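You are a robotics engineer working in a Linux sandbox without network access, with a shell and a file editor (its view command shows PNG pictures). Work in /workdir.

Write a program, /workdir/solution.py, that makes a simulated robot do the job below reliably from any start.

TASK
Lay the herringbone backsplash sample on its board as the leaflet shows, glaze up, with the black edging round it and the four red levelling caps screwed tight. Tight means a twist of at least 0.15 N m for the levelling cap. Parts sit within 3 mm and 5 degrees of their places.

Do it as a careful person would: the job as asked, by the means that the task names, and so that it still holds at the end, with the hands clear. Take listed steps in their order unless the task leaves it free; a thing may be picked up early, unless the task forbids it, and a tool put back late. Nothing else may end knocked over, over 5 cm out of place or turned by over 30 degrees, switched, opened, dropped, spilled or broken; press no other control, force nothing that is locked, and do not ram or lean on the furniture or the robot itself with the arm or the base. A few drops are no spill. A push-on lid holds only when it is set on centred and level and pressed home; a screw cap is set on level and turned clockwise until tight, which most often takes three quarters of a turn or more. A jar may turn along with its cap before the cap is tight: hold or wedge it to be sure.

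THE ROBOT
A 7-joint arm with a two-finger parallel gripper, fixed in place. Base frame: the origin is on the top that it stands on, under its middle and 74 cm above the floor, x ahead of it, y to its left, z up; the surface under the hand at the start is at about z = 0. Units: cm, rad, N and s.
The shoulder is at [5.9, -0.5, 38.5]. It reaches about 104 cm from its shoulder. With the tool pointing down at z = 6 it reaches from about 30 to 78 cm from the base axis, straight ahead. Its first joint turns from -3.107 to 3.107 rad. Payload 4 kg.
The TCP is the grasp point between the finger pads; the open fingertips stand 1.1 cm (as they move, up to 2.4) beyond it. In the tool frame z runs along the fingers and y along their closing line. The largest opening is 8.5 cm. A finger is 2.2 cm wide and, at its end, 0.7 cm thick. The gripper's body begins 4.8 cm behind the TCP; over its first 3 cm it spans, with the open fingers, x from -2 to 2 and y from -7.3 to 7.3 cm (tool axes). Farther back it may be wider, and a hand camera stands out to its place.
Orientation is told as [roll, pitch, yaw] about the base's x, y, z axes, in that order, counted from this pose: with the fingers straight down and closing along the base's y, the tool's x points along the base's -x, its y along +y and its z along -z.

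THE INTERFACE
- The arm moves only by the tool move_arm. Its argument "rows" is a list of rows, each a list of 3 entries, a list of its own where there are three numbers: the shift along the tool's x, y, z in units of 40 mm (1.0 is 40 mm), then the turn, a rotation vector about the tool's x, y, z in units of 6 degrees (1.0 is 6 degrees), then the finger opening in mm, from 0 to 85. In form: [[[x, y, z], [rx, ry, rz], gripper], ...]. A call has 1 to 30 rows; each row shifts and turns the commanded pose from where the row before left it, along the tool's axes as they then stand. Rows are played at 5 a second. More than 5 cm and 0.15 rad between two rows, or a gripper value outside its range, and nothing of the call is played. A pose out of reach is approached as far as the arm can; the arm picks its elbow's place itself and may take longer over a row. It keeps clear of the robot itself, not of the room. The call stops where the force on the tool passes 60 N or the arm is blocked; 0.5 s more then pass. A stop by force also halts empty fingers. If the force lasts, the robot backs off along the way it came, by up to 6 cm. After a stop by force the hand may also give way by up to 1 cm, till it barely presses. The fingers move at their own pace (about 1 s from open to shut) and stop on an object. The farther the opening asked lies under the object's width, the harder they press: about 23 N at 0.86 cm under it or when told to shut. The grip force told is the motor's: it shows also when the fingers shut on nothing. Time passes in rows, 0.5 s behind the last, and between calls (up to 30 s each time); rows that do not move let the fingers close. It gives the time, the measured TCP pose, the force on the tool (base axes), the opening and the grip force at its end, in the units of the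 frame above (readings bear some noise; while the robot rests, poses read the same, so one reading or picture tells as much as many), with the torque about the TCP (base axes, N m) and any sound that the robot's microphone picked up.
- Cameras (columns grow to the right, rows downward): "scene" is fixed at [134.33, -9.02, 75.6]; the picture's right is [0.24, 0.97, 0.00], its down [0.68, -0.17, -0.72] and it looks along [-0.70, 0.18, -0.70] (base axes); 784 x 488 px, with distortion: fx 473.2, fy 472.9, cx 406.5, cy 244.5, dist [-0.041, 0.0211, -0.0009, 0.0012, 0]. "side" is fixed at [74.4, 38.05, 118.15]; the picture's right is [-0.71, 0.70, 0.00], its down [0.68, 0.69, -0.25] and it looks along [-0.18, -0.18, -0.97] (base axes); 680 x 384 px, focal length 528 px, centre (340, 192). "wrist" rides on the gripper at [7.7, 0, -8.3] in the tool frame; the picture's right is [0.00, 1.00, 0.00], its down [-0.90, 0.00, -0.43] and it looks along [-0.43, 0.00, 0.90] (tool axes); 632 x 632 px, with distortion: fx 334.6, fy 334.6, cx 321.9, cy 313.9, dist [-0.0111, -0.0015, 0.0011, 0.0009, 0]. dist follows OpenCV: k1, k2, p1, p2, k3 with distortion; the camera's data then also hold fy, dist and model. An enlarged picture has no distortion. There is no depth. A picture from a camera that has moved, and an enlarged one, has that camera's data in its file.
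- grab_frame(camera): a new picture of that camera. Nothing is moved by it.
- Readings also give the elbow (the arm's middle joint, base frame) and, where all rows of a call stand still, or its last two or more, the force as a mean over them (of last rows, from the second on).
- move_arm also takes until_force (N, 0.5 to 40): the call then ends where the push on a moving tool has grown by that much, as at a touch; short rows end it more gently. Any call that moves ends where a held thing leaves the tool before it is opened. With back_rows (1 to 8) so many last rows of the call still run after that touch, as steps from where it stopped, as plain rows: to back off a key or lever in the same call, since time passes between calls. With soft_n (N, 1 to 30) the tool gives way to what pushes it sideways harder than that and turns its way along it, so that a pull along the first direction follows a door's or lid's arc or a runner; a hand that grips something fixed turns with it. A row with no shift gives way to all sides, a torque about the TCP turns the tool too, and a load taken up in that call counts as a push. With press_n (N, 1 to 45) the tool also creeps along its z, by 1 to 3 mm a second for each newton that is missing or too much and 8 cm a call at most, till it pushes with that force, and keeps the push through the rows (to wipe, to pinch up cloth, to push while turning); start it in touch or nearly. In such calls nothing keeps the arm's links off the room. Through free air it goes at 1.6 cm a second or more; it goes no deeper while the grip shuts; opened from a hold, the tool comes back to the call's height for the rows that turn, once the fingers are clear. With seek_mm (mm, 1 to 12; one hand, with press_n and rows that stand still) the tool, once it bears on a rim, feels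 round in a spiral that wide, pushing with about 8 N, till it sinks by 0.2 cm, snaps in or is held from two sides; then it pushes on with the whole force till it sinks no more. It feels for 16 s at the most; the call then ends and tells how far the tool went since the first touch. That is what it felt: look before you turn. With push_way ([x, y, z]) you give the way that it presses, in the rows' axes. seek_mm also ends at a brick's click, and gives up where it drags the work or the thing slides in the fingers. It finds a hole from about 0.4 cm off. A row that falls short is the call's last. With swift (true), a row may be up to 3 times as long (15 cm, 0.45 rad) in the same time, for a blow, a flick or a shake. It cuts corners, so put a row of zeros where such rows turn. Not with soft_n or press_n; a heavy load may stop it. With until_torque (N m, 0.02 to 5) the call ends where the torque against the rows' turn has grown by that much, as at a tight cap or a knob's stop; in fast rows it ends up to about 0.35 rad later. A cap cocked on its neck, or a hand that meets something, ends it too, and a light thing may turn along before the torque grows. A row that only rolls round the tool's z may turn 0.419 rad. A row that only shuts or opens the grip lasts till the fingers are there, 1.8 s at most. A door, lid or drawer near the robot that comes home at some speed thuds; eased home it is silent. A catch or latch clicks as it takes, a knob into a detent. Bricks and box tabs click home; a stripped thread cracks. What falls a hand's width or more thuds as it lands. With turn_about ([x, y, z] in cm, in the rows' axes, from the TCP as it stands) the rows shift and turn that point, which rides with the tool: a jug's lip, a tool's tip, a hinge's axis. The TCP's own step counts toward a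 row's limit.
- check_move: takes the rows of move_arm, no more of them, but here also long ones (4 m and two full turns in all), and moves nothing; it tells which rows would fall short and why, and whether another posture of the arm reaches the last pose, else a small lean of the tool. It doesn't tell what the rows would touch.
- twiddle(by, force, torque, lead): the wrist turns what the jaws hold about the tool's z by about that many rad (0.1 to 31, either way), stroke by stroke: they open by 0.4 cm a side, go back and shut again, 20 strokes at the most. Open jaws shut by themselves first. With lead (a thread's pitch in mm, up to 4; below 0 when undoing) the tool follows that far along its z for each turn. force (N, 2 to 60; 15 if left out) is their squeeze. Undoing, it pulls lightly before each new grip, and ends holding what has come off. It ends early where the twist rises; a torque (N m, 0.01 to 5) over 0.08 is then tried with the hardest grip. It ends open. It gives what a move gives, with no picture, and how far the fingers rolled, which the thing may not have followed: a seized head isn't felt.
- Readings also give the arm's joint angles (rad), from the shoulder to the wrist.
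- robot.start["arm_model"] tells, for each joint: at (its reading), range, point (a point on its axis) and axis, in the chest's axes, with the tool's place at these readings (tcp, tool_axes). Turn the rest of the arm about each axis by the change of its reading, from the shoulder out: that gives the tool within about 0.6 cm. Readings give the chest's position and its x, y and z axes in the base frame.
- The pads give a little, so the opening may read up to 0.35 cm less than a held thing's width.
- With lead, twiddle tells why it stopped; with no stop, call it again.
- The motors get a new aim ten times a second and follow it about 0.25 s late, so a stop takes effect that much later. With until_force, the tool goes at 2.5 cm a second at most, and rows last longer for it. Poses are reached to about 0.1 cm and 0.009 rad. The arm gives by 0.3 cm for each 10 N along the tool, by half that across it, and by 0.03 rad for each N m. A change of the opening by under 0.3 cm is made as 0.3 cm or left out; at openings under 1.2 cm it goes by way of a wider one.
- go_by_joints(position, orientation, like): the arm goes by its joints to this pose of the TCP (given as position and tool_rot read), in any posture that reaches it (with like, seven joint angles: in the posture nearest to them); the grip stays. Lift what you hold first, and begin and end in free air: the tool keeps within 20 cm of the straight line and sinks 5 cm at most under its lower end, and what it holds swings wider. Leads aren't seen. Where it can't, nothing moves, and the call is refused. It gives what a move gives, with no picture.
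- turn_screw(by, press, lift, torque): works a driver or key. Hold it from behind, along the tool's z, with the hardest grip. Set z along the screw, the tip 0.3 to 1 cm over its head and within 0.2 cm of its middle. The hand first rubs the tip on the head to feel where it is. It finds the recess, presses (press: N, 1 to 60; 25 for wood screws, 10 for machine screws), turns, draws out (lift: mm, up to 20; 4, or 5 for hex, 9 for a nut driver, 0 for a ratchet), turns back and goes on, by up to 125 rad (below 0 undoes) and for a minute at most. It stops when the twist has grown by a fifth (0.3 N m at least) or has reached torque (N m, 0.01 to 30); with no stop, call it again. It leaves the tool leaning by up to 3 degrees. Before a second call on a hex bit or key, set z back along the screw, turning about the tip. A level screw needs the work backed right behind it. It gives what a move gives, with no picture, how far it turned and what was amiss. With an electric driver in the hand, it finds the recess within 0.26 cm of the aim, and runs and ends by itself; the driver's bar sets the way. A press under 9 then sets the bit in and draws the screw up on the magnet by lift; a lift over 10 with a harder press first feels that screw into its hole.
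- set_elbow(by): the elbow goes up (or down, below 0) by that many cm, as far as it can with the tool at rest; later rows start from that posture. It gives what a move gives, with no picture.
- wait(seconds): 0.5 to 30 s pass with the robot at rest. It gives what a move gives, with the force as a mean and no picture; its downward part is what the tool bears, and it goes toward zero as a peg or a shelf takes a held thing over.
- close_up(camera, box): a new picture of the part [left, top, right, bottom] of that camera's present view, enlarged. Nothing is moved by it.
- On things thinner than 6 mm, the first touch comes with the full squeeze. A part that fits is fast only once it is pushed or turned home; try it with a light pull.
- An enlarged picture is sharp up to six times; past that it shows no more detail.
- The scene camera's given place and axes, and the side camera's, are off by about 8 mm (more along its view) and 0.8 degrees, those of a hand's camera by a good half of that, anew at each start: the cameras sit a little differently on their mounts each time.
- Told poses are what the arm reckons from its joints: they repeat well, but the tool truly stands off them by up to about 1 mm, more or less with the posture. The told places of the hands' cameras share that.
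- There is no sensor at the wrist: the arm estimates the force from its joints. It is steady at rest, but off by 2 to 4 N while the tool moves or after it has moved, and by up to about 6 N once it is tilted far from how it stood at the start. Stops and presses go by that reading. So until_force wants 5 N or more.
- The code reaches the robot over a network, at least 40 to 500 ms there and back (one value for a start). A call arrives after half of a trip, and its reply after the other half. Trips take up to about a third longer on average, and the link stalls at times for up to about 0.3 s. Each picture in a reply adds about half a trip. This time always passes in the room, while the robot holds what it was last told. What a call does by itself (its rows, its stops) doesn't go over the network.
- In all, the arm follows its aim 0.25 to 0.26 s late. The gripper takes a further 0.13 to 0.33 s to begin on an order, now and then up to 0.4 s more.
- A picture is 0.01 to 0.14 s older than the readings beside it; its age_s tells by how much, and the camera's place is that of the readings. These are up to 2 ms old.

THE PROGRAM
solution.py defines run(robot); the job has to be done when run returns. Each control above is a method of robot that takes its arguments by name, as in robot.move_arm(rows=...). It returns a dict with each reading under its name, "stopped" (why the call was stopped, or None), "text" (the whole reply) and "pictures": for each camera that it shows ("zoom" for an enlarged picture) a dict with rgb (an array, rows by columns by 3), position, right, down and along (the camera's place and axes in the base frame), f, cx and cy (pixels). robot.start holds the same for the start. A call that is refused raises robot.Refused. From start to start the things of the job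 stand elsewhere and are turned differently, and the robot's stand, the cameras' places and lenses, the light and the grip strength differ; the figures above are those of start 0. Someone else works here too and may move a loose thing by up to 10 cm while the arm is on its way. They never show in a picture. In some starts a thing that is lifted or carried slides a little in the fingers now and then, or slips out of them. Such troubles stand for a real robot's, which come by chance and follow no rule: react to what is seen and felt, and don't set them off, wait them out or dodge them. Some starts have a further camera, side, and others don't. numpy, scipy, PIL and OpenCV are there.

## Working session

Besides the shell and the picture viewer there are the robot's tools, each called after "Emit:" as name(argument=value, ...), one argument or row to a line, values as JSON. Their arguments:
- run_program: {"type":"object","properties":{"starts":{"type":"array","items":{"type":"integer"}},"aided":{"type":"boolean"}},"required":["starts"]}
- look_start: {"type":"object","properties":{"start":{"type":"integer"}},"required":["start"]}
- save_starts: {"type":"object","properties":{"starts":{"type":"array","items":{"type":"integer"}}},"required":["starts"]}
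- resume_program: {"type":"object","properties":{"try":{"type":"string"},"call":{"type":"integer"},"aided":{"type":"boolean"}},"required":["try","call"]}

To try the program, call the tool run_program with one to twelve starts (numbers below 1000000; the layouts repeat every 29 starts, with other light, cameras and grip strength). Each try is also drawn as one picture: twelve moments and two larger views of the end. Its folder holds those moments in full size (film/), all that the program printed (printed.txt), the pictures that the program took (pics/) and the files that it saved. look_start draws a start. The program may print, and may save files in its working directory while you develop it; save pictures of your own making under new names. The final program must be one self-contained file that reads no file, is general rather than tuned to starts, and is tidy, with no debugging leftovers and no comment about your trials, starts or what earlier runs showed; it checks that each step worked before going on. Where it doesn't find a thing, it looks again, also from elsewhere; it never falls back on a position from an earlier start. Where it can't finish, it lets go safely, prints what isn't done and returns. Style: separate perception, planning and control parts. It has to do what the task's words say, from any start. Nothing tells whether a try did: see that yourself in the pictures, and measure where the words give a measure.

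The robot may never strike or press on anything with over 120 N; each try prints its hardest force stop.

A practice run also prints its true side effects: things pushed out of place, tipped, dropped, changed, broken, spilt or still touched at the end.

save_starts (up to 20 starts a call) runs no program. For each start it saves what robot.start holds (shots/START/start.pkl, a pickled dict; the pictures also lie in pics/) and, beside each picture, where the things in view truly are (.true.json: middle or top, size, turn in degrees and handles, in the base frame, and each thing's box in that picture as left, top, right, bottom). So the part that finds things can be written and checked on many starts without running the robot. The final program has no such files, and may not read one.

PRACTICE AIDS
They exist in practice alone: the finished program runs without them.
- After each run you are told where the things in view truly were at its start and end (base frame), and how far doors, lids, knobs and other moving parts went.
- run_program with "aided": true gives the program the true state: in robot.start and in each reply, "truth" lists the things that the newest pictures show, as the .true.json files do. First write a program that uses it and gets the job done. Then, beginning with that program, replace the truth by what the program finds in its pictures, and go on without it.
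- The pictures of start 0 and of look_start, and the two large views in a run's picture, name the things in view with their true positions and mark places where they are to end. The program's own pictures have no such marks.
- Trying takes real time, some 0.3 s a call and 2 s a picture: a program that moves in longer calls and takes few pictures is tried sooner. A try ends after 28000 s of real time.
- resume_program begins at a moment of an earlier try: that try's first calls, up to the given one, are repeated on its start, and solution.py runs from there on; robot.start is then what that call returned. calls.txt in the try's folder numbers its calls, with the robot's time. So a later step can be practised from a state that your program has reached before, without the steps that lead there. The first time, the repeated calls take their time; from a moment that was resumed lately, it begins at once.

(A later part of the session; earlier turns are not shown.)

```bash
cd /workdir && cat src/a_kit.py src/b_perception.py
```

```text
"""Lays the herringbone backsplash sample: twelve tiles, three edgings and four levelling caps.

Lengths are in cm, angles in rad, forces in N. The parts of this file, in order: the kit, perception,
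planning, control, and the job that ties them together.
"""
import copy
import itertools
from contextlib import suppress
from dataclasses import dataclass, field, replace

import cv2
import numpy as np
from scipy.optimize import least_squares, minimize
from scipy.sparse import csr_matrix
from scipy.sparse.csgraph import dijkstra
from scipy.spatial import cKDTree
from scipy.spatial.transform import Rotation

# ======================================================================================================
# The kit, the leaflet's steps and the hand's measures
# ======================================================================================================

UP = np.array([0.0, 0.0, 1.0])
QUARTER = np.pi / 2


@dataclass(frozen=True)
class Kind:
    """A sort of part. Its own x runs along its length; its origin is the middle of its underside."""
    name: str
    shape: str
    colour: str
    length: float
    width: float
    height: float
    grip_width: float
    grip_height: float  # of the fingertips above the underside

    @property
    def turns(self):
        """The turns about the vertical that leave it looking the same."""
        count = 12 if self.shape == "cap" else 4 if self.length == self.width else 2
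        return 2 * np.pi * np.arange(count) / count


WHITE = Kind("white tile", "tile", "white", 10.3, 4.9, 1.0, 4.9, 0.3)
GREEN = Kind("green tile", "tile", "green", 10.3, 4.9, 1.0, 4.9, 0.3)
WHITE_HALF = Kind("white half tile", "tile", "white", 4.9, 4.9, 1.0, 4.9, 0.3)
GREEN_HALF = Kind("green half tile", "tile", "green", 4.9, 4.9, 1.0, 4.9, 0.3)
LONG_EDGING = Kind("long edging", "edging", "black", 30.3, 1.4, 1.5, 1.4, 0.35)
SHORT_EDGING = Kind("short edging", "edging", "black", 21.5, 1.4, 1.5, 1.4, 0.35)
CAP = Kind("levelling cap", "cap", "red", 3.56, 3.56, 2.87, 2.6, 0.95)
TILES = (WHITE, GREEN, WHITE_HALF, GREEN_HALF)

GLAZE_FOOT = 0.36  # how far down a tile's sides the glaze reaches
EDGING_SHOULDER = 1.15  # where its flat sides end and its round top begins
CAP_FLANGE = 0.5
CAP_LEAD_MM = 1.5
CAP_TIGHT = 0.15  # N m

# The board's frame has its origin in the middle of the tiled field, and y toward the long edging.
PITCH = 5.4
BED = 1.6
TILE_TOP = BED + 1.0
RIM_TOP = 2.2
RIM_WIDTH = 0.9
RIM_INSIDE = np.array([15.21, 11.56])  # half sizes
RIM_MIDDLE = np.array([0.0, 0.95])
SPACER_HEIGHT = 1.9  # of a spacer's middle; its top is level with the rim's
SPACER_RADIUS = 0.9
STUD_TOP, STUD_RADIUS = 4.2, 0.25
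STUDS = np.array([[-1.5, 1], [1.5, 1], [-1.5, -1], [1.5, -1]]) * PITCH


@dataclass(frozen=True)
class Place:
    """Where a part belongs, in the board's frame."""
    kind: Kind
    x: float
    y: float
    angle: float = 0.0

    def __str__(self):
        return f"{self.kind.name} at ({self.x:.1f}, {self.y:.1f}) on the board"


def cell(kind, column, row):
    """A tile's place; columns count from the left, rows from the long edging. White tiles lie across."""
    return Place(kind, (column - 2) * PITCH, (1.5 - row) * PITCH, QUARTER if kind is WHITE else 0.0)


LEAFLET_STEPS = (
    (cell(WHITE, 0, 1.5), cell(WHITE, 3, 2.5), cell(WHITE_HALF, 2, 3)),
    (cell(WHITE, 1, 0.5), cell(WHITE, 4, 1.5), cell(WHITE_HALF, 2, 0)),
    (cell(GREEN, 0.5, 3), cell(GREEN, 1.5, 2), cell(GREEN_HALF, 4, 3)),
    (cell(GREEN, 2.5, 1), cell(GREEN, 3.5, 0), cell(GREEN_HALF, 0, 0)),
    (Place(LONG_EDGING, 0, 11.75), Place(SHORT_EDGING, -14.45, 0.22, QUARTER),
     Place(SHORT_EDGING, 14.45, 0.22, QUARTER)),
    tuple(Place(CAP, x, y) for x, y in STUDS),
)
PLACES = tuple(itertools.chain(*LEAFLET_STEPS))


def spacer_places():
    """A spacer sits on each cell edge that no tile spans, save along the side without edging."""
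    spanned = [(p.x, p.y) for p in PLACES if p.kind in (WHITE, GREEN)]
    edges = [((c - 2.5) * PITCH, (1.5 - r) * PITCH) for r in range(4) for c in range(6)]
    edges += [((c - 2) * PITCH, (2 - r) * PITCH) for r in range(4) for c in range(5)]
    return np.array([(*e, SPACER_HEIGHT) for e in edges if not any(np.allclose(e, s) for s in spanned)])


SPACERS = spacer_places()

# The leaflet is an A3 sheet that leans back on a stand. Its print, from the middle of its lower edge:
# middle across and up, width, height, darkness.
SHEET_WIDTH, SHEET_HEIGHT, SHEET_LEAN, STAND_DEPTH = 42.0, 29.7, np.radians(30), 19.0
SHEET_PRINT = ((-0.3, 28.3, 38.5, 1.5, 0.5), (-15.1, 21.3, 7.4, 5.2, 0.65), (-5.1, 21.4, 7.4, 5.2, 0.2),
               (5.1, 21.4, 7.4, 5.2, 0.2), (15.1, 21.4, 7.4, 5.2, 0.35), (-15.1, 12.6, 7.4, 5.2, 0.4),
               (-5.1, 12.6, 7.4, 5.2, 0.45), (5.1, 12.6, 7.4, 5.2, 0.45), (-10.1, 4.6, 9.2, 6.4, 0.75),
               (10.1, 4.5, 9.0, 6.9, 0.75))

WIDEST = 8.5
FINGER_WIDTH, FINGER_THICKNESS = 2.2, 0.7


def fingertip(opening):
    """How far the fingertips stand beyond the TCP; their links swing on an arc as they open."""
    return np.sqrt(5.715 ** 2 - (opening / 2 - 0.55) ** 2) - 3.295


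def wrap(angle):
    return (angle + np.pi) % (2 * np.pi) - np.pi


def direction(angle):
    return np.array([np.cos(angle), np.sin(angle), 0.0])


def box_corners(xs, ys, zs):
    return np.array(list(itertools.product(xs, ys, zs)), float)


@dataclass(frozen=True, eq=False)
class Frame:
    """A rigid pose: its axes as columns, and its origin."""
    axes: np.ndarray
    origin: np.ndarray

    @staticmethod
    def level(x, y, z=0.0, angle=0.0):
        c, s = np.cos(angle), np.sin(angle)
        return Frame(np.array([[c, -s, 0], [s, c, 0], [0, 0, 1.0]]), np.array([x, y, z], float))

    @property
    def angle(self):
        return float(np.arctan2(-self.axes[0, 1], self.axes[1, 1]))

    @property
    def lean(self):
        return float(np.arccos(np.clip(self.axes[2, 2], -1, 1)))

    def __call__(self, points):
        return np.asarray(points, float) @ self.axes.T + self.origin

    def __mul__(self, other):
        return Frame(self.axes @ other.axes, self(other.origin))

    def local(self, points):
        return (np.asarray(points, float) - self.origin) @ self.axes

    def inverse(self):
        return Frame(self.axes.T, -self.origin @ self.axes)

    def nudged(self, change):
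        """Shifted along, then turned about, its own axes: x, y, z and a rotation vector."""
        return self * Frame(Rotation.from_rotvec(change[3:]).as_matrix(), np.array(change[:3], float))


@dataclass(eq=False)
class Part:
    """A part where it was last seen."""
    kind: Kind
    frame: Frame
    score: float = 1.0  # how sure the sighting is; 0 once a view has not shown it there
    astray: bool = False  # it fell or missed its place, so it may lean or lie on other things
    failures: int = 0  # of attempts to move it
    roll: float = 0.0  # of an edging about its length, which its frame leaves out; None if it is not known

    @property
    def is_toppled(self):
        return self.frame.lean > 0.1 if self.kind is CAP else self.roll != 0

    @property
    def is_upturned(self):
        return self.kind is CAP and self.frame.lean > 2.4

    @property
    def grip_width(self):
        """An upturned cap is taken by its flange, a rolled edging askew."""
        return CAP.width if self.is_upturned else self.kind.grip_width + 0.3 * (self.roll != 0)


def place_frame(board, place):
    return board * Frame.level(place.x, place.y, TILE_TOP if place.kind is CAP else BED, place.angle)


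def part_corners(kind, margin=0.0):
    x, y = kind.length / 2 + margin, kind.width / 2 + margin
    return box_corners((-x, x), (-y, y), (0, kind.height))


def heights(kind, frame):
    """Of the corners of the box round a part."""
    return frame(part_corners(kind))[:, 2]


def rectangle_distance(frame, length, width, points):
    """Signed distance in plan from a rectangle about the frame's origin; below 0 inside."""
    excess = np.abs(frame.local(points)[..., :2]) - (length / 2, width / 2)
    return np.linalg.norm(np.maximum(excess, 0), axis=-1) + np.minimum(excess.max(axis=-1), 0)


def board_distance(board, points):
    return rectangle_distance(board * Frame.level(*RIM_MIDDLE), *2 * (RIM_INSIDE + RIM_WIDTH), points)


def part_distance(part, points):
    if part.kind is CAP:
        return np.linalg.norm((points - part.frame(UP * CAP.height / 2))[..., :2], axis=-1) - CAP.width / 2
    return rectangle_distance(part.frame, part.kind.length, part.kind.width, points)


def cap_solids():
    """Points round a cap's flange, and round its body."""
    ring = np.array([direction(angle) for angle in np.linspace(0, 2 * np.pi, 20, endpoint=False)])
    return [np.vstack([ring * diameter / 2 + UP * z for z in ends])
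            for diameter, ends in ((CAP.width, (0, CAP_FLANGE)), (CAP.grip_width, (CAP_FLANGE, CAP.height)))]


def edging_section(roll):
    """Points round an edging's section, at x = 0, as it lies with that roll."""
    half, rise = LONG_EDGING.width / 2, LONG_EDGING.height - EDGING_SHOULDER
    points = [(0, y, EDGING_SHOULDER + rise * (1 - (y / half) ** 2)) for y in np.linspace(-half, half, 9)]
    points = Rotation.from_rotvec([roll, 0, 0]).apply([*points, (0, half, 0), (0, -half, 0)])
    return points - [0, (points[:, 1].min() + points[:, 1].max()) / 2, points[:, 2].min()]


def stand_corners(leaflet):
    """The leaflet's frame has its origin under the sheet's lower edge, and x toward the reader."""
    section = ((0, 0), (-SHEET_HEIGHT * np.sin(SHEET_LEAN), SHEET_HEIGHT * np.cos(SHEET_LEAN) + 0.2),
               (-STAND_DEPTH, 0))
    return leaflet([(x, y, z) for y in (-SHEET_WIDTH / 2, SHEET_WIDTH / 2) for x, z in section])


# ======================================================================================================
# Perception
# ======================================================================================================

class View:
    """A picture, the camera that took it, and the pixels that are hidden by things near the camera."""

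    def __init__(self, picture):
        self.rgb = np.asarray(picture["rgb"], np.float32)
        left, _, right = np.linalg.svd(np.column_stack([picture[k] for k in ("right", "down", "along")]))
        self.told = self.camera = Frame(left @ right, np.array(picture["position"], float))
        self.focal = np.array([picture["f"], picture.get("fy", picture["f"])])
        self.middle = np.array([picture["cx"], picture["cy"]]) - 0.5
        self.distortion = np.array(picture.get("dist", np.zeros(5)), float)
        self.open = np.full(self.rgb.shape[:2], 255, np.uint8)
        self.tool = None

    def project(self, points, camera=None):
        """Pixels and depths of points in the base frame."""
        x, y, depth = np.moveaxis((camera or self.camera).local(points), -1, 0)
        x, y = x / np.maximum(depth, 0.3), y / np.maximum(depth, 0.3)
        k1, k2, p1, p2, k3 = self.distortion
        r2 = np.minimum(x * x + y * y, 2.5)
        gain = 1 + r2 * (k1 + r2 * (k2 + r2 * k3))
        cx, cy = np.clip(x, -1.5, 1.5), np.clip(y, -1.5, 1.5)
        bent = np.stack([x * gain + 2 * p1 * cx * cy + p2 * (r2 + 2 * cx * cx),
                         y * gain + p1 * (r2 + 2 * cy * cy) + 2 * p2 * cx * cy], axis=-1)
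        return bent * self.focal + self.middle, depth

    def sample(self, points, blur=0.0):
        """The colours at points in the base frame, and whether each is in sight."""
        points = np.asarray(points, float)
        pixels, depth = self.project(points.reshape(len(points), -1, 3))
        pixels = np.where(depth[..., None] > 0.3, np.clip(pixels, -9, 9999), -9).astype(np.float32)
        rgb = cv2.GaussianBlur(self.rgb, (0, 0), blur) if blur > 0.3 else self.rgb
        colours = cv2.remap(rgb, pixels, None, cv2.INTER_LINEAR, borderMode=cv2.BORDER_REPLICATE)
        seen = cv2.remap(self.open, pixels, None, cv2.INTER_LINEAR) == 255
        return colours.reshape(points.shape), seen.reshape(points.shape[:-1])

    def without(self, *solids):
        """This view with the convex solids, given by their corners, masked out."""
        view = copy.copy(self)
        view.open = self.open.copy()
        for corners in solids:
            local = self.camera.local(corners)
            near, far = local[local[:, 2] < 0.5], local[local[:, 2] >= 0.5]
            cuts = [a + (b - a) * (0.5 - a[2]) / (b[2] - a[2]) for a in near for b in far]
            if len(far):
                pixels = self.project(self.camera(np.vstack([far, *cuts])))[0]
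                cv2.fillConvexPoly(view.open, cv2.convexHull(np.clip(pixels, -3e4, 3e4).astype(np.int32)), 0)
        return view


def hand_solids(opening):
    """The parts of the hand that the wrist camera sees, in the tool's frame, with a margin."""
    half, tip = opening / 2, fingertip(opening)
    solids = [box_corners((-3.9, 3.0), (-4.2, 4.2), (-9.0, -6.5))]
    for side in (-1, 1):
        pad = box_corners((-1.3, 1.3), (side * (half - 0.15), side * (half + 1.0)), (tip + 0.2, tip - 4.0))
        knuckle = box_corners((-1.7, 1.7), (side * (half - 0.2), side * (half + 3.2)), (tip - 3.6,))
        root = box_corners((-2.2, 2.2), (side * 0.6, side * 7.6), (-7.0,))
        solids += [pad, np.vstack([knuckle, root])]
    return solids


def shades(rgb):
    """Lightness, greenness and yellowness, as logarithms so that differences ignore the exposure."""
    r, g, b = np.moveaxis(np.log(rgb + 12), -1, 0)
    return np.stack([(r + g + b) / 3, g - r, (r + g) / 2 - b], axis=-1)


class Plan:
    """A view redrawn from straight above, true to scale at one height."""

    def __init__(self, view, height, scale, centre=None, radius=None):
        above = view.camera.origin[2] - height
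        ahead = view.camera.axes[:2, 2] * above * 0.5
        self.centre = view.camera.origin[:2] + ahead if centre is None else np.asarray(centre)[:2]
        self.scale, self.height = scale, height
        self.half = int((radius or min(1.3 * above, 64)) * scale)
        columns, rows = np.meshgrid(*[np.arange(2 * self.half + 1)] * 2)
        self.points = self.point(columns, rows)
        colours, self.seen = view.sample(self.points, blur=0.35 * view.focal[0] / above / scale)
        self.shades = shades(colours)

    def point(self, column, row, angle=0.0):
        """The place of a pixel of this plan, or of the plan as turned() gives it."""
        local = np.stack([column - self.half, row - self.half, 0 * np.asarray(row)], axis=-1) / self.scale
        return Frame.level(*self.centre, self.height, angle)(local)

    def turned(self, image, angle):
        """The image with the direction `angle` along its rows."""
        turn = Frame.level(0, 0, 0, angle).axes[:2, :2]
        matrix = np.column_stack([turn, self.half - turn @ [self.half, self.half]])
        return cv2.warpAffine(image, matrix, image.shape[:2], flags=cv2.INTER_LINEAR | cv2.WARP_INVERSE_MAP)

    def shifted(self, image, along, across):
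        """At each pixel, the image's value that many cm further on."""
< truncated lines 353-774 >
...             else np.inf for i in range(count)]
        if min(gaps) > 16:
            return None
        middle = middles[np.argmin(gaps)]
        corner = np.maximum(middle - 4 * scale, 0).astype(int)
        crop = np.s_[corner[1]:corner[1] + int(8 * scale), corner[0]:corner[0] + int(8 * scale)]
        patches.append((view, middle, corner, labels[crop] == np.argmin(gaps), view.open[crop] > 0))

    def frame_of(values):
        x, y, z, way, lean = values
        return Frame.level(x, y, z, way).nudged([0, 0, 0, 0, lean, 0]).nudged([0, 0, -1.3, 0, 0, 0])

    def mismatch(values):
        placed = [frame_of(values)(solid) for solid in solids]
        lowest = np.vstack(placed)[:, 2].min()
        total = 0.05 * abs(lowest - (np.clip(lowest, BED, STUD_TOP) if on_board else 0))
        for view, _, corner, red, seen in patches:
            drawn = np.zeros(red.shape, np.uint8)
            for solid in placed:
                pixels = np.clip(view.project(solid)[0] - corner, -999, 999) * 16
                cv2.fillConvexPoly(drawn, cv2.convexHull(pixels.astype(np.int32)), 1, shift=4)
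            total += ((drawn != red) & seen).sum() / red.sum() / len(patches)
        return total

    centre = least_squares(lambda point: np.ravel([view.project(point)[0] - middle for view, middle, *_ in patches]),
                           near).x
    on_board = board_distance(board, centre) < 0.5
    starts = [[np.array([*centre[:2], centre[2] - 0.9 * (lean > 2.4), way, lean]) for way in CAP.turns]
              for lean in (0.05, 0.6, 1.75, 3.1)]
    steps = np.vstack([np.zeros(5), np.diag([0.25, 0.25, 0.4, 0.4, 0.2])])
    best = min((minimize(mismatch, start, method="Nelder-Mead", options=dict(initial_simplex=start + steps, maxfev=300))
                for group in starts for start in sorted(group, key=mismatch)[:2]), key=lambda result: result.fun)
    x, y, z, way, lean = best.x
    return frame_of((x, y, z, way + np.pi * (wrap(lean) < 0), abs(wrap(lean)))) if best.fun < 0.3 else None


def edging_roll(views, part):
    """How far an edging has rolled, from the outlines of its ends; 0 if it is upright, None if they don't tell.

    The views show its end at -x and its end at +x, enlarged, each from above the other end.
    """
    rolls = np.radians(np.arange(-180, 180, 15))
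    scores = np.zeros(len(rolls))
    for view, sign in zip(views, (-1, 1)):
        end = part.frame * Frame.level(sign * part.kind.length / 2, 0)
        scale = view.focal[0] / view.project(end.origin)[1]
        light = cv2.GaussianBlur(shades(view.rgb)[..., 0], (0, 0), 0.02 * scale)
        slopes = np.dstack([cv2.Sobel(light, cv2.CV_32F, *order) for order in ((1, 0), (0, 1))]) * scale / 8
        shifts = box_corners(*[np.arange(-0.7, 0.71, 0.025)] * 2, (0,))[:, None, :2] * scale
        for index, roll in enumerate(rolls):
            section = edging_section(roll)
            tip, root = (view.project(end(section - [sign * back, 0, 0]))[0] for back in (0, 1.0))
            hull = cv2.convexHull(np.vstack([tip, root]).astype(np.float32), returnPoints=False)[:, 0]
            corners = np.vstack([tip, root])[hull]
            points, normals = [], []
            for a, b, shown in zip(corners, np.roll(corners, -1, axis=0), np.minimum(hull, np.roll(hull, -1)) < len(tip)):
                length = np.linalg.norm(b - a)
                count = int(round(length / scale / 0.04)) * shown
                points += [a + (b - a) * (step + 0.5) / count for step in range(count)]
                normals += [np.array([b[1] - a[1], a[0] - b[0]]) / length] * count
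            found = cv2.remap(slopes, (shifts + points).astype(np.float32), None, cv2.INTER_LINEAR)
            strength = np.abs((found * normals).sum(axis=2))
            scores[index] += (strength / (strength + 1.5)).mean(axis=1).max() / len(views)
    best = rolls[np.argmax(scores)]
    return None if scores.max() < 0.3 else best * (abs(best) > 0.6)


def fit_held(view, kind, expected):
    """The frame of a tile or cap between the fingers: as expected, unless it has clearly slid along them or tipped."""
    hold, eye = expected.inverse() * view.tool, expected.local(view.camera.origin)
    pivot = Frame.level(*hold([0, 0, fingertip(kind.grip_width) - 0.35]), hold.angle + np.pi)
    outline = cap_outline(eye) if kind is CAP else box_outline(kind, eye, held=True)
    pieces = [(pivot.local(points), normal @ pivot.axes) for points, normal in outline]

    def fit(spread, searched):
        return fit_outline(view, pieces, kind.colour, expected * pivot, spread, searched)

    best = replace(fit((0.2, 0.05, 0.15, 0.002, 0.015, 0.005), (0, 2)), frame=expected * pivot)
    for along in (1.5, 4.0):
        moved = fit((along, 0.1, 0.1, 0.02, 0.25 if kind.length > kind.width else 0.05, 0.02), (0, 4))
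        if moved.support > max(best.support + 0.15, 0.7):
            best = moved
    return best.frame * pivot.inverse()


def is_in_place(view, part):
    """Whether a laid part shows where it belongs."""
    if part.kind.shape == "edging":
        line = np.outer(np.linspace(-0.48, 0.48, 30) * part.kind.length, (1, 0, 0)) + UP * EDGING_SHOULDER
        colours, seen = view.sample(part.frame(line[:, None] + np.outer((-0.4, 0, 0.4), (0, 1, 0))))
        dark = colours.max(axis=2).min(axis=1) < 70
        return seen[:, 1].mean() > 0.3 and dark[seen[:, 1]].mean() > 0.85
    fit = fit_resting(view, part.kind, part.frame, 0.5)
    return fit.support > 0.5 and np.linalg.norm(fit.frame.origin - part.frame.origin) < 0.3


# --------------------------------------------------------------------------- board, leaflet and table

def find_board(views, former=None):
    """The board's frame from its wooden rim, or None. Its former frame, else the spacers, tell the way round.

    Before the camera is calibrated, the board may seem to lie somewhat nearer or farther than it does.
    """
    best, nearnesses = None, (0,) if former else (0, -1.5, 1.5, -3, 3)
    for told, nearer in itertools.product(views, nearnesses):
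        view = copy.copy(told)
        view.camera = told.camera.nudged([0, 0, nearer, 0, 0, 0])
        plan = Plan(view, RIM_TOP, 2)
        warmth = np.ascontiguousarray(plan.shades[..., 2] - plan.shades[..., 1], np.float32)
        warmth = cv2.morphologyEx(warmth, cv2.MORPH_TOPHAT, plan.disc(3))
        warmth = (np.clip(warmth / 0.25, 0, 1) * plan.seen).astype(np.float32)
        x, y = RIM_INSIDE + RIM_WIDTH / 2
        candidates = []
        for angle in np.radians(np.arange(0, 180, 3)):
            turned = plan.turned(warmth, angle)
            long = plan.mean(cv2.dilate(turned, np.ones((3, 1))), 2 * x, 0)
            short = plan.mean(cv2.dilate(turned, np.ones((1, 3))), 0, 2 * y)
            strips = [plan.shifted(long, 0, sign * y) for sign in (-1, 1)]
            strips += [plan.shifted(short, sign * x, 0) for sign in (-1, 1)]
            score = (np.min(strips, axis=0) + np.mean(strips, axis=0)) / 2 - plan.mean(turned, 2 * x - 3, 2 * y - 3)
            candidates += plan.peaks(score, 0.35, angle)
        for _, middle in best_apart(candidates, 10, 10)[:3]:
            fit = fit_board(view, middle * Frame.level(*-RIM_MIDDLE), 1.2)
            if fit.support > 0.6 and fit.sighted > 0.6:
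                other = fit.frame * Frame.level(*2 * RIM_MIDDLE, 0, np.pi)
                likely = [np.mean(shades(view.sample(b(SPACERS))[0])[:, 2]) for b in (fit.frame, other)]
                score = fit.support * fit.sighted + abs(likely[0] - likely[1])
                if former:
                    likely = [np.cos(b.angle - former.angle) for b in (fit.frame, other)]
                if best is None or score > best[0]:
                    best = score, (fit.frame, other)[int(np.argmax(likely))]


def spacer_pixels(view, board):
    """The middles of the yellow patches on the bare board."""
    bed, seen = view.sample(board(SPACERS + [1.5, 1.5, BED - SPACER_HEIGHT]))
    if seen.sum() < 4:
        return np.zeros((0, 2))
    r, g, b = np.moveaxis((view.rgb + 3) / (np.median(bed[seen], axis=0) + 3), -1, 0)
    yellow = ((r - b) > 0.4 * (r + b)) & (g > 0.55 * r) & (r > 0.2)
    count, labels, stats, middles = cv2.connectedComponentsWithStats(yellow.astype(np.uint8))
    cut = set(labels[cv2.erode(view.open, np.ones((5, 5)), borderValue=0) == 0])
    scale = view.focal[0] / view.camera.origin[2]
    return np.array([middles[i] for i in range(1, count)
                     if i not in cut and 0.15 < stats[i, cv2.CC_STAT_AREA] / scale ** 2 < 3]).reshape(-1, 2)


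def calibrate(views, board):
    """The wrist camera's mounting error and the board's frame, from the spacers in several views.

    Also gives the number of spacers that agree with the result.
    """
    def residuals(values, pairs):
        frame = board * Frame.level(values[6], values[7], 0, values[8])
        misses = [values[:6] / [0.5, 0.5, 0.5, 0.01, 0.01, 0.01] * 0.02]
        for view, (spacers, pixels) in zip(views, pairs):
            drawn, depth = view.project(frame(spacers), view.told.nudged(values[:6]))
            misses.append(((drawn - pixels) * depth[:, None] / view.focal * np.minimum(1, 20 / depth[:, None])).ravel())
        return np.concatenate(misses)

    def match(values, tolerance):
        frame, pairs = board * Frame.level(values[6], values[7], 0, values[8]), []
        for view, pixels in zip(views, patches):
            drawn, depth = view.project(frame(SPACERS), view.told.nudged(values[:6]))
            pixels = np.vstack([pixels, [[1e5, 1e5]]])
            gaps = np.linalg.norm(drawn[:, None] - pixels, axis=2) * depth[:, None] / view.focal[0]
            near = gaps.min(axis=1) < tolerance
            pairs.append((SPACERS[near], pixels[gaps.argmin(axis=1)[near]]))
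        return pairs

    def solve(values):
        for tolerance, noise in ((1.9, 0.2), (0.8, 0.05), (0.25, 0.03)):
            pairs = match(values, tolerance)
            values = least_squares(residuals, values, args=(pairs,), loss="soft_l1", f_scale=noise).x
        return sum(len(spacers) for spacers, _ in match(values, 0.1)), values

    patches = [spacer_pixels(view, board) for view in views]
    guesses = [np.zeros(9)] + [1.8 * sign * np.eye(9)[index] for index in (2, 6, 7) for sign in (-1, 1)]
    agreeing, values = max(map(solve, guesses), key=lambda result: result[0])
    return values[:6], board * Frame.level(values[6], values[7], 0, values[8]), agreeing


def find_leaflet(views, board):
    """The leaflet's frame, by matching the coarse look of its print in the views; or None."""
    across, up = np.meshgrid(np.arange(-20.25, 21, 1.5), np.arange(0.75, 29.5, 1.5))
    ink = sum(darkness * np.clip((w / 2 - np.abs(across - x)) / 1.5 + 0.5, 0, 1)
              * np.clip((h / 2 - np.abs(up - y)) / 1.5 + 0.5, 0, 1) for x, y, w, h, darkness in SHEET_PRINT).ravel()
    sheet = np.stack([-up * np.sin(SHEET_LEAN), across, 0.2 + up * np.cos(SHEET_LEAN)], axis=-1).reshape(-1, 3)

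    def likeness(poses, stride):
        c, s = np.cos(poses[:, 2:]), np.sin(poses[:, 2:])
        x, y, z = sheet[::stride].T
        points = np.stack([poses[:, :1] + c * x - s * y, poses[:, 1:2] + s * x + c * y, z + 0 * c], axis=-1)
        total = np.zeros(len(poses))
        for view in views:
            colours, seen = view.sample(points, blur=view.focal[0] * 0.006)
            count = seen.sum(axis=1, keepdims=True) + 1e-6
            light, paper = [(v - (v * seen).sum(axis=1, keepdims=True) / count) * seen
                            for v in (colours.mean(axis=2), -ink[None, ::stride])]
            norm = np.sqrt(((light ** 2).sum(axis=1) + 100 * count[:, 0]) * (paper ** 2).sum(axis=1)) + 1e-6
            total += np.maximum((light * paper).sum(axis=1) / norm, 0) ** 2 * seen.mean(axis=1)
        return total

    steps = np.arange(-45, 46, 2.0)
    poses = np.array([(*(board.origin[:2] + (x, y)), np.arctan2(-y, -x) + turn) for x in steps for y in steps
                      if 12 < np.hypot(x, y) < 46 for turn in np.radians(np.arange(-50, 51, 10))])
    scores = np.concatenate([likeness(chunk, 3) for chunk in np.array_split(poses, 8)])
    poses = poses[np.argsort(-scores)[:12]]
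    around = np.array(list(itertools.product((-1, 0, 1), repeat=3))) * [1, 1, 0.08]
    for size in (1.0, 1.0, 0.5, 0.5, 0.25, 0.25):
        tried = poses[:, None] + around * size
        scores = likeness(tried.reshape(-1, 3), 1).reshape(len(poses), -1)
        poses = tried[np.arange(len(poses)), scores.argmax(axis=1)]
    x, y, angle = poses[np.argmax(scores.max(axis=1))]
    return Frame.level(x, y, 0, angle) if scores.max() > 0.2 else None


class Table:
    """Where the table top was seen bare or under a part, and where other things stand on it."""

    def __init__(self, views, board, leaflet, parts):
        plans = [Plan(view, 0, 2, board.origin, 85) for view in views]
        self.plan, points = plans[0], plans[0].points
        gaps = np.min([board_distance(board, points)] + [part_distance(p, points) for p in parts], axis=0)
        beside, top = (gaps > 1.0) & (gaps < 2.5), gaps < 1.0
        for plan in plans:
            if (beside & plan.seen).sum() < 200:
                continue
            off = plan.shades - np.median(plan.shades[beside & plan.seen], axis=0)
            rough = cv2.morphologyEx(off.astype(np.float32), cv2.MORPH_GRADIENT, np.ones((3, 3))).max(axis=2)
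            plain = (plan.seen & (rough < 0.12) & (np.abs(off[..., 1:]).max(axis=2) < 0.1)
                     & (off[..., 0] > -0.45) & (off[..., 0] < 0.25))
            plain = cv2.morphologyEx(plain.astype(np.uint8), cv2.MORPH_OPEN, np.ones((3, 3)))
            count, labels = cv2.connectedComponents(plain, connectivity=4)
            touching = np.bincount(labels[beside], minlength=count) > 40
            top |= touching[labels] & (labels > 0)
        top = cv2.morphologyEx(top.astype(np.uint8), cv2.MORPH_CLOSE, self.plan.disc(3))
        whole = cv2.fillConvexPoly(np.zeros_like(top), cv2.convexHull(cv2.findNonZero(top)), 1)
        stand = rectangle_distance(leaflet * Frame.level(-STAND_DEPTH / 2, 0), STAND_DEPTH, SHEET_WIDTH, points)
        clutter = cv2.morphologyEx((whole - top) * (stand > 6), cv2.MORPH_OPEN, self.plan.disc(2.5))
        self.inset = cv2.distanceTransform(top, cv2.DIST_L2, 3) / self.plan.scale
        self.from_clutter = np.minimum(cv2.distanceTransform(1 - clutter, cv2.DIST_L2, 3) / self.plan.scale, 50)

    def _read(self, image, points):
        index = np.rint((np.asarray(points)[..., :2] - self.plan.centre) * self.plan.scale) + self.plan.half
        index = np.clip(index.astype(int), 0, 2 * self.plan.half)
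        return image[index[..., 1], index[..., 0]]

    def room(self, points):
        """How far the points are inside the known table top."""
        return self._read(self.inset, points)

    def clutter_distance(self, points):
        return self._read(self.from_clutter, points)
```

```bash
cd /workdir && sed -n 95,525p src/b_perception.py
```

```text
        return cv2.warpAffine(image, matrix, image.shape[:2], flags=cv2.INTER_LINEAR | cv2.WARP_INVERSE_MAP)

    def shifted(self, image, along, across):
        """At each pixel, the image's value that many cm further on."""
        return np.roll(image, (-round(across * self.scale), -round(along * self.scale)), axis=(0, 1))

    def mean(self, image, along, across):
        return cv2.blur(image, (int(along * self.scale) | 1, int(across * self.scale) | 1))

    def disc(self, diameter):
        return cv2.getStructuringElement(cv2.MORPH_ELLIPSE, (int(diameter * self.scale) | 1,) * 2)

    def peaks(self, score, least, angle):
        """(score, frame on the table) for each local maximum of a turned score image."""
        rows, columns = np.nonzero((score > least) & (score >= cv2.dilate(score, np.ones((7, 7)))))
        return [(float(score[r, c]), Frame.level(*self.point(c, r, angle)[:2], 0, angle))
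                for r, c in zip(rows, columns)]


def best_apart(candidates, length, width):
    """Of (score, frame) pairs, the best ones whose middles lie outside each other's rectangle."""
    kept = []
    for score, frame in sorted(candidates, key=lambda c: -c[0]):
        if all(rectangle_distance(other, length, width, frame.origin) > 0 for _, other in kept):
            kept.append((score, frame))
    return kept


# ------------------------------------------------------------------------------------------ outlines

def edge_strength(colour, step):
    """How much an RGB step from inside to outside looks like the edge of a thing of that colour."""
    r, g, b = np.moveaxis(step, -1, 0)
    light = (r + g + b) / 3
    if colour == "white":
        return np.maximum(-light, 0.3 * light)
    if colour == "green":
        return 1.5 * np.maximum(r - g, 0) + 0.4 * np.abs(light)
    if colour == "red":
        return np.maximum(g - r, 0)
    if colour == "black":
        return np.maximum(light, 0)
    return np.maximum(b - r, 0) + 0.5 * np.maximum(-light, 0)


def side_pieces(start, end, normal, count):
    """A straight edge as `count` pieces of sample points, each with its outward normal."""
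    share = (np.arange(count)[:, None] + np.linspace(0.1, 0.9, 7)) / count
    points = np.asarray(start, float) + share[..., None] * np.subtract(end, start)
    return [(piece, np.array(normal, float)) for piece in points]


def box_outline(kind, eye, held=False):
    """An edging's contour or a tile's top face, for an eye given in the part's frame.

    On a held tile, the edge that stands out toward the eye is the one where its glaze ends.
    """
    half, pieces = np.array([kind.length, kind.width]) / 2, []
    foot = 0.05 if kind.shape == "edging" else GLAZE_FOOT if held else kind.height - 0.07
    for axis, sign in itertools.product((0, 1), (-1, 1)):
        normal, along = np.eye(3)[axis] * sign, np.eye(3)[1 - axis]
        shoulder = EDGING_SHOULDER if kind.shape == "edging" and axis == 1 else kind.height - 0.07
        middle = normal * half[axis] + UP * (foot if eye @ normal > half[axis] else shoulder)
        span = along * (half[1 - axis] - 0.35)
        count = int(np.clip(round(half[1 - axis] * 1.2), 2, 8))
        pieces += side_pieces(middle - span, middle + span, normal, count)
    return pieces


def cap_outline(eye):
    """The contour of a cap: its flange where the body leaves it free, and the far rim of its top."""
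    def off_axis(point, height):
        return np.linalg.norm((eye + (point - eye) * (height - eye[2]) / (point[2] - eye[2]))[:2])

    pieces, body, flange = [], CAP.grip_width / 2 - 0.03, CAP.width / 2
    for angle in np.linspace(0, 2 * np.pi, 24, endpoint=False):
        normal = direction(angle)
        arc = np.array([direction(angle + a) for a in np.linspace(-0.1, 0.1, 7)])
        low = arc * flange + UP * (0.03 if eye @ normal > flange else CAP_FLANGE)
        if min(off_axis(low[3], z) for z in np.linspace(0.7, CAP.height, 8)) > body + 0.1:
            pieces.append((low, normal))
        top = arc * body + UP * CAP.height
        if eye @ normal < body and off_axis(top[3], CAP_FLANGE) > flange + 0.15:
            pieces.append((top, normal))
    return pieces


def rim_outline(eye):
    """Of each strip of the board's rim, the upper edge that is turned away from the eye."""
    middle, pieces = np.array([*RIM_MIDDLE, RIM_TOP - 0.03]), []
    for axis, sign in itertools.product((0, 1), (-1, 1)):
        outward, along = np.eye(3)[axis] * sign, np.eye(3)[1 - axis] * RIM_INSIDE[1 - axis]
        beyond = (eye - middle) @ outward - RIM_INSIDE[axis] - RIM_WIDTH / 2
        edge = middle + outward * (RIM_INSIDE[axis] + (RIM_WIDTH if beyond < 0 else 0))
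        if abs(beyond) < 1.3 * (eye[2] - RIM_TOP):
            pieces += side_pieces(edge - along, edge + along, outward * (1 if beyond < 0 else -1), 10)
    return pieces


@dataclass
class Fit:
    frame: Frame
    support: float  # the share of the outline in sight that was found where the frame puts it
    sighted: float  # the share of the outline in sight


def fit_outline(view, pieces, colour, frame, spread, searched=(0, 1, 5)):
    """Moves a frame till the outline lies on the picture's edges.

    `spread` tells how far each of its six freedoms may be off. Those in `searched` are tried out on a
    grid first; a robust least-squares fit of all of them follows.
    """
    if len(pieces) < 4:
        return Fit(frame, 0.0, 0.0)
    points, normals = (np.array(part) for part in zip(*pieces))
    spread, change = np.array(spread, float), np.zeros(6)
    for searching in (True, False):
        now = frame.nudged(change)
        world, outward, middles = now(points), normals @ now.axes.T, points.mean(axis=1)
        pixels = view.project(now(middles))[0]
        across = (view.project(world[:, -1])[0] - view.project(world[:, 0])[0])[:, ::-1] * [1, -1]
        per_cm = ((view.project(now(middles) + 0.02 * outward)[0] - pixels) * across).sum(axis=1) / 0.02
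        across /= np.where(np.abs(per_cm) < 1e-6, 1e-6, per_cm)[:, None]
        slopes = np.stack([((view.project(frame.nudged(change + 1e-3 * unit)(middles))[0] - pixels)
                            * across).sum(axis=1) / 1e-3 for unit in np.eye(6)], axis=1)
        slopes = np.clip(slopes, -25, 25)
        grain = float(np.clip(np.median(np.linalg.norm(across, axis=1)), 0.04, 0.3))
        step, reach = grain / 2, 0.2 + 4 * grain
        if searching:
            reach += np.percentile(np.abs(slopes[:, searched]) @ spread[list(searched)], 90)
        offsets = np.arange(-round(reach / step), round(reach / step) + 1) * step
        colours, seen = view.sample(world[:, None] + offsets[None, :, None, None] * outward[:, None, None])
        profile, seen = colours.mean(axis=2), seen.all(axis=2)
        rise = sum(np.roll(profile, -k, axis=1) - np.roll(profile, k, axis=1) for k in (1, 2, 3)) / 3
        strength = edge_strength(colour, rise) / (profile.mean(axis=(1, 2))[:, None] + 30)
        seen = cv2.erode(seen.astype(np.uint8), np.ones((1, 7)), borderValue=0) > 0
        strength = (strength * seen).astype(np.float32)
        rows, window, start = np.arange(len(points)), 0.06 + 1.5 * grain, np.zeros(6)
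        if searching:
            start, coarseness = search_grid(strength, step, slopes, spread, searched)
            window += coarseness
        expected = slopes @ start
        nearby = np.abs(offsets - expected[:, None]) <= window
        peak = np.clip(np.argmax(strength * nearby, axis=1), 1, len(offsets) - 2)
        before, at, after = (strength[rows, peak + k] for k in (-1, 0, 1))
        found = offsets[peak] + step * np.clip((after - before) / (2 * (2 * at - before - after) + 1e-6), -1, 1)
        sighted = (seen | ~nearby).all(axis=1) & nearby.any(axis=1)
        usable = sighted & (at > 0.035) & (at >= np.maximum(before, after))
        noise, move = 0.02 + 0.5 * grain, start
        for _ in range(8):
            weights = usable / (noise ** 2 + (found - slopes @ move) ** 2)
            prior = 1 / np.maximum(spread, 1e-5) ** 2
            move = np.linalg.solve(slopes.T * weights @ slopes + np.diag(prior),
                                   slopes.T * weights @ found - prior * change)
        change = change + move
    agreeing = usable & (np.abs(found - slopes @ move) < 0.05 + grain)
    return Fit(frame.nudged(change), agreeing.sum() / max(sighted.sum(), 4), sighted.mean())


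def search_grid(strength, step, slopes, spread, searched):
    """The change of the searched freedoms that puts most of an outline on edges, and the grid's pitch."""
    sway = np.percentile(np.abs(slopes), 90, axis=0) * spread
    pitch = max(2 * step, sway[list(searched)].max() / 12)
    axes = [np.linspace(-1, 1, 2 * int(np.ceil(sway[i] / pitch)) + 1) * spread[i] if i in searched else [0.0]
            for i in range(6)]
    grid = np.stack(np.meshgrid(*axes), axis=-1).reshape(-1, 6)
    votes = cv2.dilate(strength / (strength + 0.2), np.ones((1, int(1.5 * pitch / step) | 1)))
    index = np.clip(np.rint(grid @ slopes.T / step).astype(int) + votes.shape[1] // 2, 0, votes.shape[1] - 1)
    score = votes[np.arange(len(votes)), index].mean(axis=1)
    score -= 0.01 * np.linalg.norm(grid / np.maximum(spread, 1e-5), axis=1)
    return grid[np.argmax(score)], pitch


def fit_part(view, kind, frame, spread, searched=(0, 1, 5)):
    eye = frame.local(view.camera.origin)
    pieces = cap_outline(eye) if kind is CAP else box_outline(kind, eye)
    return fit_outline(view, pieces, kind.colour, frame, spread, searched)


def fit_resting(view, kind, frame, slack):
    """Fits a part that lies level, up to `slack` from the frame."""
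    turn = 0.0 if kind is CAP else min(0.12, 2 * slack / kind.length)
    return fit_part(view, kind, frame, (slack, slack, 0, 0, 0, turn))


def fit_board(view, board, slack):
    pieces = rim_outline(board.local(view.camera.origin))
    return fit_outline(view, pieces, "wood", board, (slack, slack, 0, 0, 0, slack / 25))


def board_is_at(view, board):
    """Whether what a view shows of the rim is where the frame puts it."""
    fit = fit_board(view, board, 0.5)
    shift = np.linalg.norm(fit.frame.origin - board.origin)
    return fit.sighted < 0.12 or (fit.support > 0.45 and shift < 0.25)


# --------------------------------------------------------------------------------------------- parts

def face_and_ground(view, kind, frame):
    """The shades on a part's top, and the median shade of what lies round it."""
    x, y = np.meshgrid(np.linspace(-1, 1, 15), np.linspace(-1, 1, 9))
    half = np.array([kind.length / 2, kind.width / 2, 0])
    grid = np.stack([x, y, 0 * x], axis=-1).reshape(-1, 3)
    face, on_face = view.sample(frame(grid * (half - [0.3, 0.3, 0]) + UP * kind.height))
    ring = grid[np.abs(grid).max(axis=1) == 1] * (half + [1.0, 1.0, 0])
    ground, on_ground = view.sample(frame(ring))
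    if on_face.mean() < 0.4 or on_ground.mean() < 0.3:
        return None, None
    return shades(face[on_face]), np.median(shades(ground[on_ground]), axis=0)


def is_grey(shade):
    return abs(shade[1]) < 0.22 and abs(shade[2]) < 0.28 and shade[0] > 3.5


def is_red(shade):
    return (shade[..., 1] < -0.5) & (shade[..., 2] < -0.85 * shade[..., 1])


def tile_colour(view, kind, frame):
    """'green', 'white' or None. Glare can make a green tile look white, never the other way round."""
    face, ground = face_and_ground(view, kind, frame)
    if face is None:
        return None
    greenness = face[:, 1] - np.clip(ground[1], -0.08, 0.1)
    if np.percentile(greenness, 85) > 0.13 and np.percentile(greenness, 15) > -0.12:
        return "green"
    lighter = np.percentile(face[:, 0], 25) - ground[0]
    return "white" if lighter > 0.08 and is_grey(np.median(face, axis=0)) else None


def find_tiles(view, **region):
    """Tiles that lie at z = 0, found as rectangles of edges."""
    plan = Plan(view, 0.9, 4, **region)
    layers = np.ascontiguousarray(plan.shades[..., :2], np.float32)
    seen = cv2.erode(plan.seen.astype(np.float32), np.ones((3, 3)))
    slopes = [cv2.Sobel(layers, cv2.CV_32F, *order) / 4 * seen[..., None] for order in ((1, 0), (0, 1))]
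    candidates = {WHITE: [], WHITE_HALF: []}
    for angle in np.radians(np.arange(0, 180, 6)):
        c, s = np.cos(angle), np.sin(angle)
        along = np.linalg.norm(slopes[0] * c + slopes[1] * s, axis=2).astype(np.float32)
        across = np.linalg.norm(slopes[1] * c - slopes[0] * s, axis=2).astype(np.float32)
        excess = plan.turned(along - across, angle)
        ends, sides = np.maximum(excess, 0), np.maximum(-excess, 0)
        ends = plan.mean(cv2.dilate(ends / (ends + 0.07), np.ones((1, 3))), 0, 4)
        sides = plan.mean(cv2.dilate(sides / (sides + 0.07), np.ones((3, 1))), 4, 0)
        for kind, found in candidates.items():
            stretch = (kind.length - kind.width) / 2
            scores = [plan.shifted(ends, sign * kind.length / 2, 0) for sign in (-1, 1)]
            scores += [plan.shifted(sides, x, sign * kind.width / 2) for x in (-stretch, stretch) for sign in (-1, 1)]
            found += plan.peaks((np.min(scores, axis=0) + np.mean(scores, axis=0)) / 2, 0.55, angle)
    parts = []
    for size, found in candidates.items():
        for _, frame in best_apart(found, 3, 3)[:24]:
            colour = tile_colour(view, size, frame)
            if colour:
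                kind = next(k for k in TILES if k.colour == colour and k.length == size.length)
                fit = fit_resting(view, kind, frame, 0.7)
                if fit.support > 0.6 and fit.sighted > 0.7:
                    parts.append(Part(kind, fit.frame, fit.support))
    return parts


def is_edging(view, kind, frame, on_table=True):
    """Whether a bar shows at the frame that is darker than its sides and ends where it should."""
    def patch(along, across):
        colours, seen = view.sample(frame(box_corners(along, across, (0.8,))).reshape(len(along), -1, 3))
        return np.where(seen, np.log(colours.max(axis=2) + 12), np.nan), colours

    half, width = kind.length / 2, np.linspace(-0.6, 0.6, 7)
    along = np.linspace(0.8 - half, half - 0.8, 16)
    core = patch(along, width)[0].min(axis=1)
    sides = [patch(along, sign * np.linspace(1.2, 2.4, 5)) for sign in (-1, 1)]
    contrast = np.minimum(*(light.max(axis=1) for light, _ in sides)) - core
    ends = [patch(sign * (half + np.array([0.8, 1.4, 2.0])), width)[0].min(axis=1).max() for sign in (-1, 1)]
    if np.isnan(contrast).mean() > 0.4 or np.isnan(ends).any():
        return False
    left, right = (np.median(shades(colours[np.arange(len(along)), np.nan_to_num(light).argmax(axis=1)]), axis=0)
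                   for light, colours in sides)
    contrast = np.nanpercentile(contrast, 10)
    bare = is_grey(left) and is_grey(right) and np.abs(left - right)[1:].max() < 0.12
    return contrast > 0.45 and min(ends) - np.nanmedian(core) > 0.65 * contrast and (bare or not on_table)


def find_edgings(view, **region):
    """Edgings that lie at z = 0, found as dark lines of the right length with bare ends."""
    plan = Plan(view, 0.8, 3, **region)
    light = np.ascontiguousarray(plan.shades[..., 0], np.float32)
    usual = cv2.morphologyEx(cv2.morphologyEx(light, cv2.MORPH_CLOSE, plan.disc(5)), cv2.MORPH_OPEN, plan.disc(9))
    dark = (np.clip((usual - light - 0.25) / 0.4, 0, 1) * plan.seen).astype(np.float32)
    bare = ((1 - dark) * plan.seen).astype(np.float32)
    candidates = {LONG_EDGING: [], SHORT_EDGING: []}
    for angle in np.radians(np.arange(0, 180, 2)):
        turned, free = plan.turned(dark, angle), plan.mean(plan.turned(bare, angle), 0.9, 0.9)
        line = plan.mean(cv2.dilate(turned, np.ones((3, 1))), 3, 0)
        for kind, found in candidates.items():
            half = kind.length / 2
            weakest = np.min([plan.shifted(line, x, 0) for x in np.linspace(1.7 - half, half - 1.7, 7)], axis=0)
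            ends = np.minimum(plan.shifted(free, half + 1.5, 0), plan.shifted(free, -half - 1.5, 0))
            found += plan.peaks(np.minimum(weakest, ends) * (0.5 + plan.mean(turned, kind.length, 1.4) / 2),
                                0.45, angle)
    parts = []
    for kind, found in candidates.items():
        for _, frame in best_apart(found, kind.length, 3.6)[:8]:
            fit = fit_part(view, kind, frame, (1.6, 0.9, 0, 0, 0, 0.04))
            if fit.support > 0.55 and fit.sighted > 0.7 and is_edging(view, kind, fit.frame, on_table=not region):
                parts.append(Part(kind, fit.frame, fit.support))
    return parts


def find_caps(view, **region):
    """Caps, found as red patches of the right size; the score tells how well they match an upright one."""
    plan = Plan(view, 1.3, 4, **region)
    red = is_red(plan.shades) & plan.seen
    count, _, stats, middles = cv2.connectedComponentsWithStats(red.astype(np.uint8))
    parts = []
    for (_, _, width, height, area), middle in zip(stats[1:count], middles[1:count]):
        if 5.5 < area / plan.scale ** 2 < 26 and max(width, height) < 8 * plan.scale:
            fit = fit_resting(view, CAP, Frame.level(*plan.point(*middle)[:2]), 0.9)
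            fit = fit_resting(view, CAP, fit.frame, 0.2)
            if fit.sighted > 0.7 and fit.support > 0.2:
                parts.append(Part(CAP, fit.frame, fit.support))
    return parts


FINDERS = {"tile": find_tiles, "edging": find_edgings, "cap": find_caps}


def overlaps(one, other):
    margin = 0.8 if one.kind.shape == other.kind.shape == "edging" else 0.0
    return min(part_distance(one, other.frame.origin), part_distance(other, one.frame.origin)) < margin


def find_parts(views, board, shapes=FINDERS):
    """The parts that lie on the table round the board."""
    sightings = [part for shape in shapes for view in views for part in FINDERS[shape](view)]
    return merge_sightings([part for part in sightings if 0.5 < board_distance(board, part.frame.origin) < 65])


def merge_sightings(sightings):
    """One part for each group of sightings at the same spot; those seen often and well score highest."""
    groups = []
    for part in sorted(sightings, key=lambda p: -p.score - 0.01 * p.kind.length):
        group = next((g for g in groups if g[0].kind.shape == part.kind.shape and overlaps(g[0], part)), None)
        if group is None:
            groups.append([part])
        else:
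            group.append(part)
    parts = []
    for group in groups:
        sizes = [[p for p in group if p.kind.length == length] for length in {p.kind.length for p in group}]
        alike = max(sizes, key=lambda same: sum(p.score for p in same) * same[0].kind.length)
        kind = next((p.kind for p in alike if p.kind.colour == "green"), alike[0].kind)
        parts.append(Part(kind, alike[0].frame, sum(p.score for p in alike)))
    return parts


def fit_in_space(views, kind, frame):
    """Fits all six freedoms of a tile or an edging in each view, then finds the pose that suits them all."""
    tilt, corners, drawn = min(0.15, 1.5 / kind.length), part_corners(kind)[1::2], []
    roll = 0.15 if kind.shape == "tile" else 0.0
    for view in views:
        frame = fit_part(view, kind, frame, (0.4, 0.4, 0.8, roll, tilt, 0.03), (0, 1, 2)).frame
        drawn.append(view.project(frame(corners))[0])

    def misses(change):
        pixels = [view.project(frame.nudged(change)(corners))[0] for view in views]
        return np.append(np.subtract(pixels, drawn), change[3] / (roll + 1e-3))

    return frame.nudged(least_squares(misses, np.zeros(6), loss="soft_l1").x)


def find_stray(views, kind, near, known, board):
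    """The frame of a part that may lean or lie on other things, within some 12 cm of a point; or None.

    The finder is run on planes at several heights and leans, and what it finds is tried in all views.
    """
    if kind is CAP:
        return find_stray_cap(views, near, known, board)
    leans = [np.zeros(3)] + [0.22 * direction(way) for way in np.arange(6) * np.pi / 3 if kind.shape == "tile"]
    best, least = None, 0.5
    for view, height, lean in itertools.product(views, (0.0, 1.1, 2.3), leans):
        plane, seen_from_plane = Frame.level(*near[:2], height).nudged([0, 0, 0, *lean]), copy.copy(view)
        seen_from_plane.camera = plane.inverse() * view.camera
        for part in FINDERS[kind.shape](seen_from_plane, centre=(0, 0), radius=13 + kind.length / 2):
            if part.kind.length != kind.length:
                continue
            frame = fit_in_space([view, *views], kind, plane * part.frame)
            if heights(kind, frame).min() < -0.6 or any(is_same(Part(kind, frame), p) for p in known):
                continue
            colours = [tile_colour(other, kind, frame) for other in views]
            if kind.shape == "tile" and ("green" in colours) != (kind.colour == "green"):
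                continue
            score = np.mean([fit_resting(other, kind, frame, 0.1).support for other in views])
            score -= 0.01 * np.linalg.norm((frame.origin - near)[:2])
            if score > least:
                best, least = frame, score
    return best


def settled(kind, frame):
    """A stray's frame without the lean and the height above the table that are too small to be real."""
    if frame.lean > (0.2 if kind is CAP else 0.35 / kind.length):
        return frame
    x, y, z = frame(UP * kind.height / 2) - UP * kind.height / 2
    return Frame.level(x, y, z if z > 0.5 else 0.0, frame.angle)


def is_same(one, other):
    turn = np.abs(wrap(one.frame.angle - other.frame.angle + one.kind.turns)).min()
    shift = np.abs(one.frame.origin - other.frame.origin)
    return one.kind.length == other.kind.length and turn < 0.1 and max(shift) < 0.7


def find_stray_cap(views, near, known, board):
    """A cap in any attitude, by matching its silhouette with the red in the views. Its frame's y is level."""
    solids, patches = cap_solids(), []
    for view in views:
        view = view.without(*(part.frame(solid * 1.1) for part in known if part.kind is CAP for solid in solids))
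        count, labels, stats, middles = cv2.connectedComponentsWithStats(
            (is_red(shades(view.rgb)) & (view.open > 0)).astype(np.uint8))
        pixel, depth = view.project(near)
        scale = view.focal[0] / depth
        gaps = [np.linalg.norm(middles[i] - pixel) / scale if i and 3 < stats[i, cv2.CC_STAT_AREA] / scale ** 2 < 22
                else np.inf for i in range(count)]
        if min(gaps) > 16:
            return None
        middle = middles[np.argmin(gaps)]
        corner = np.maximum(middle - 4 * scale, 0).astype(int)
        crop = np.s_[corner[1]:corner[1] + int(8 * scale), corner[0]:corner[0] + int(8 * scale)]
```

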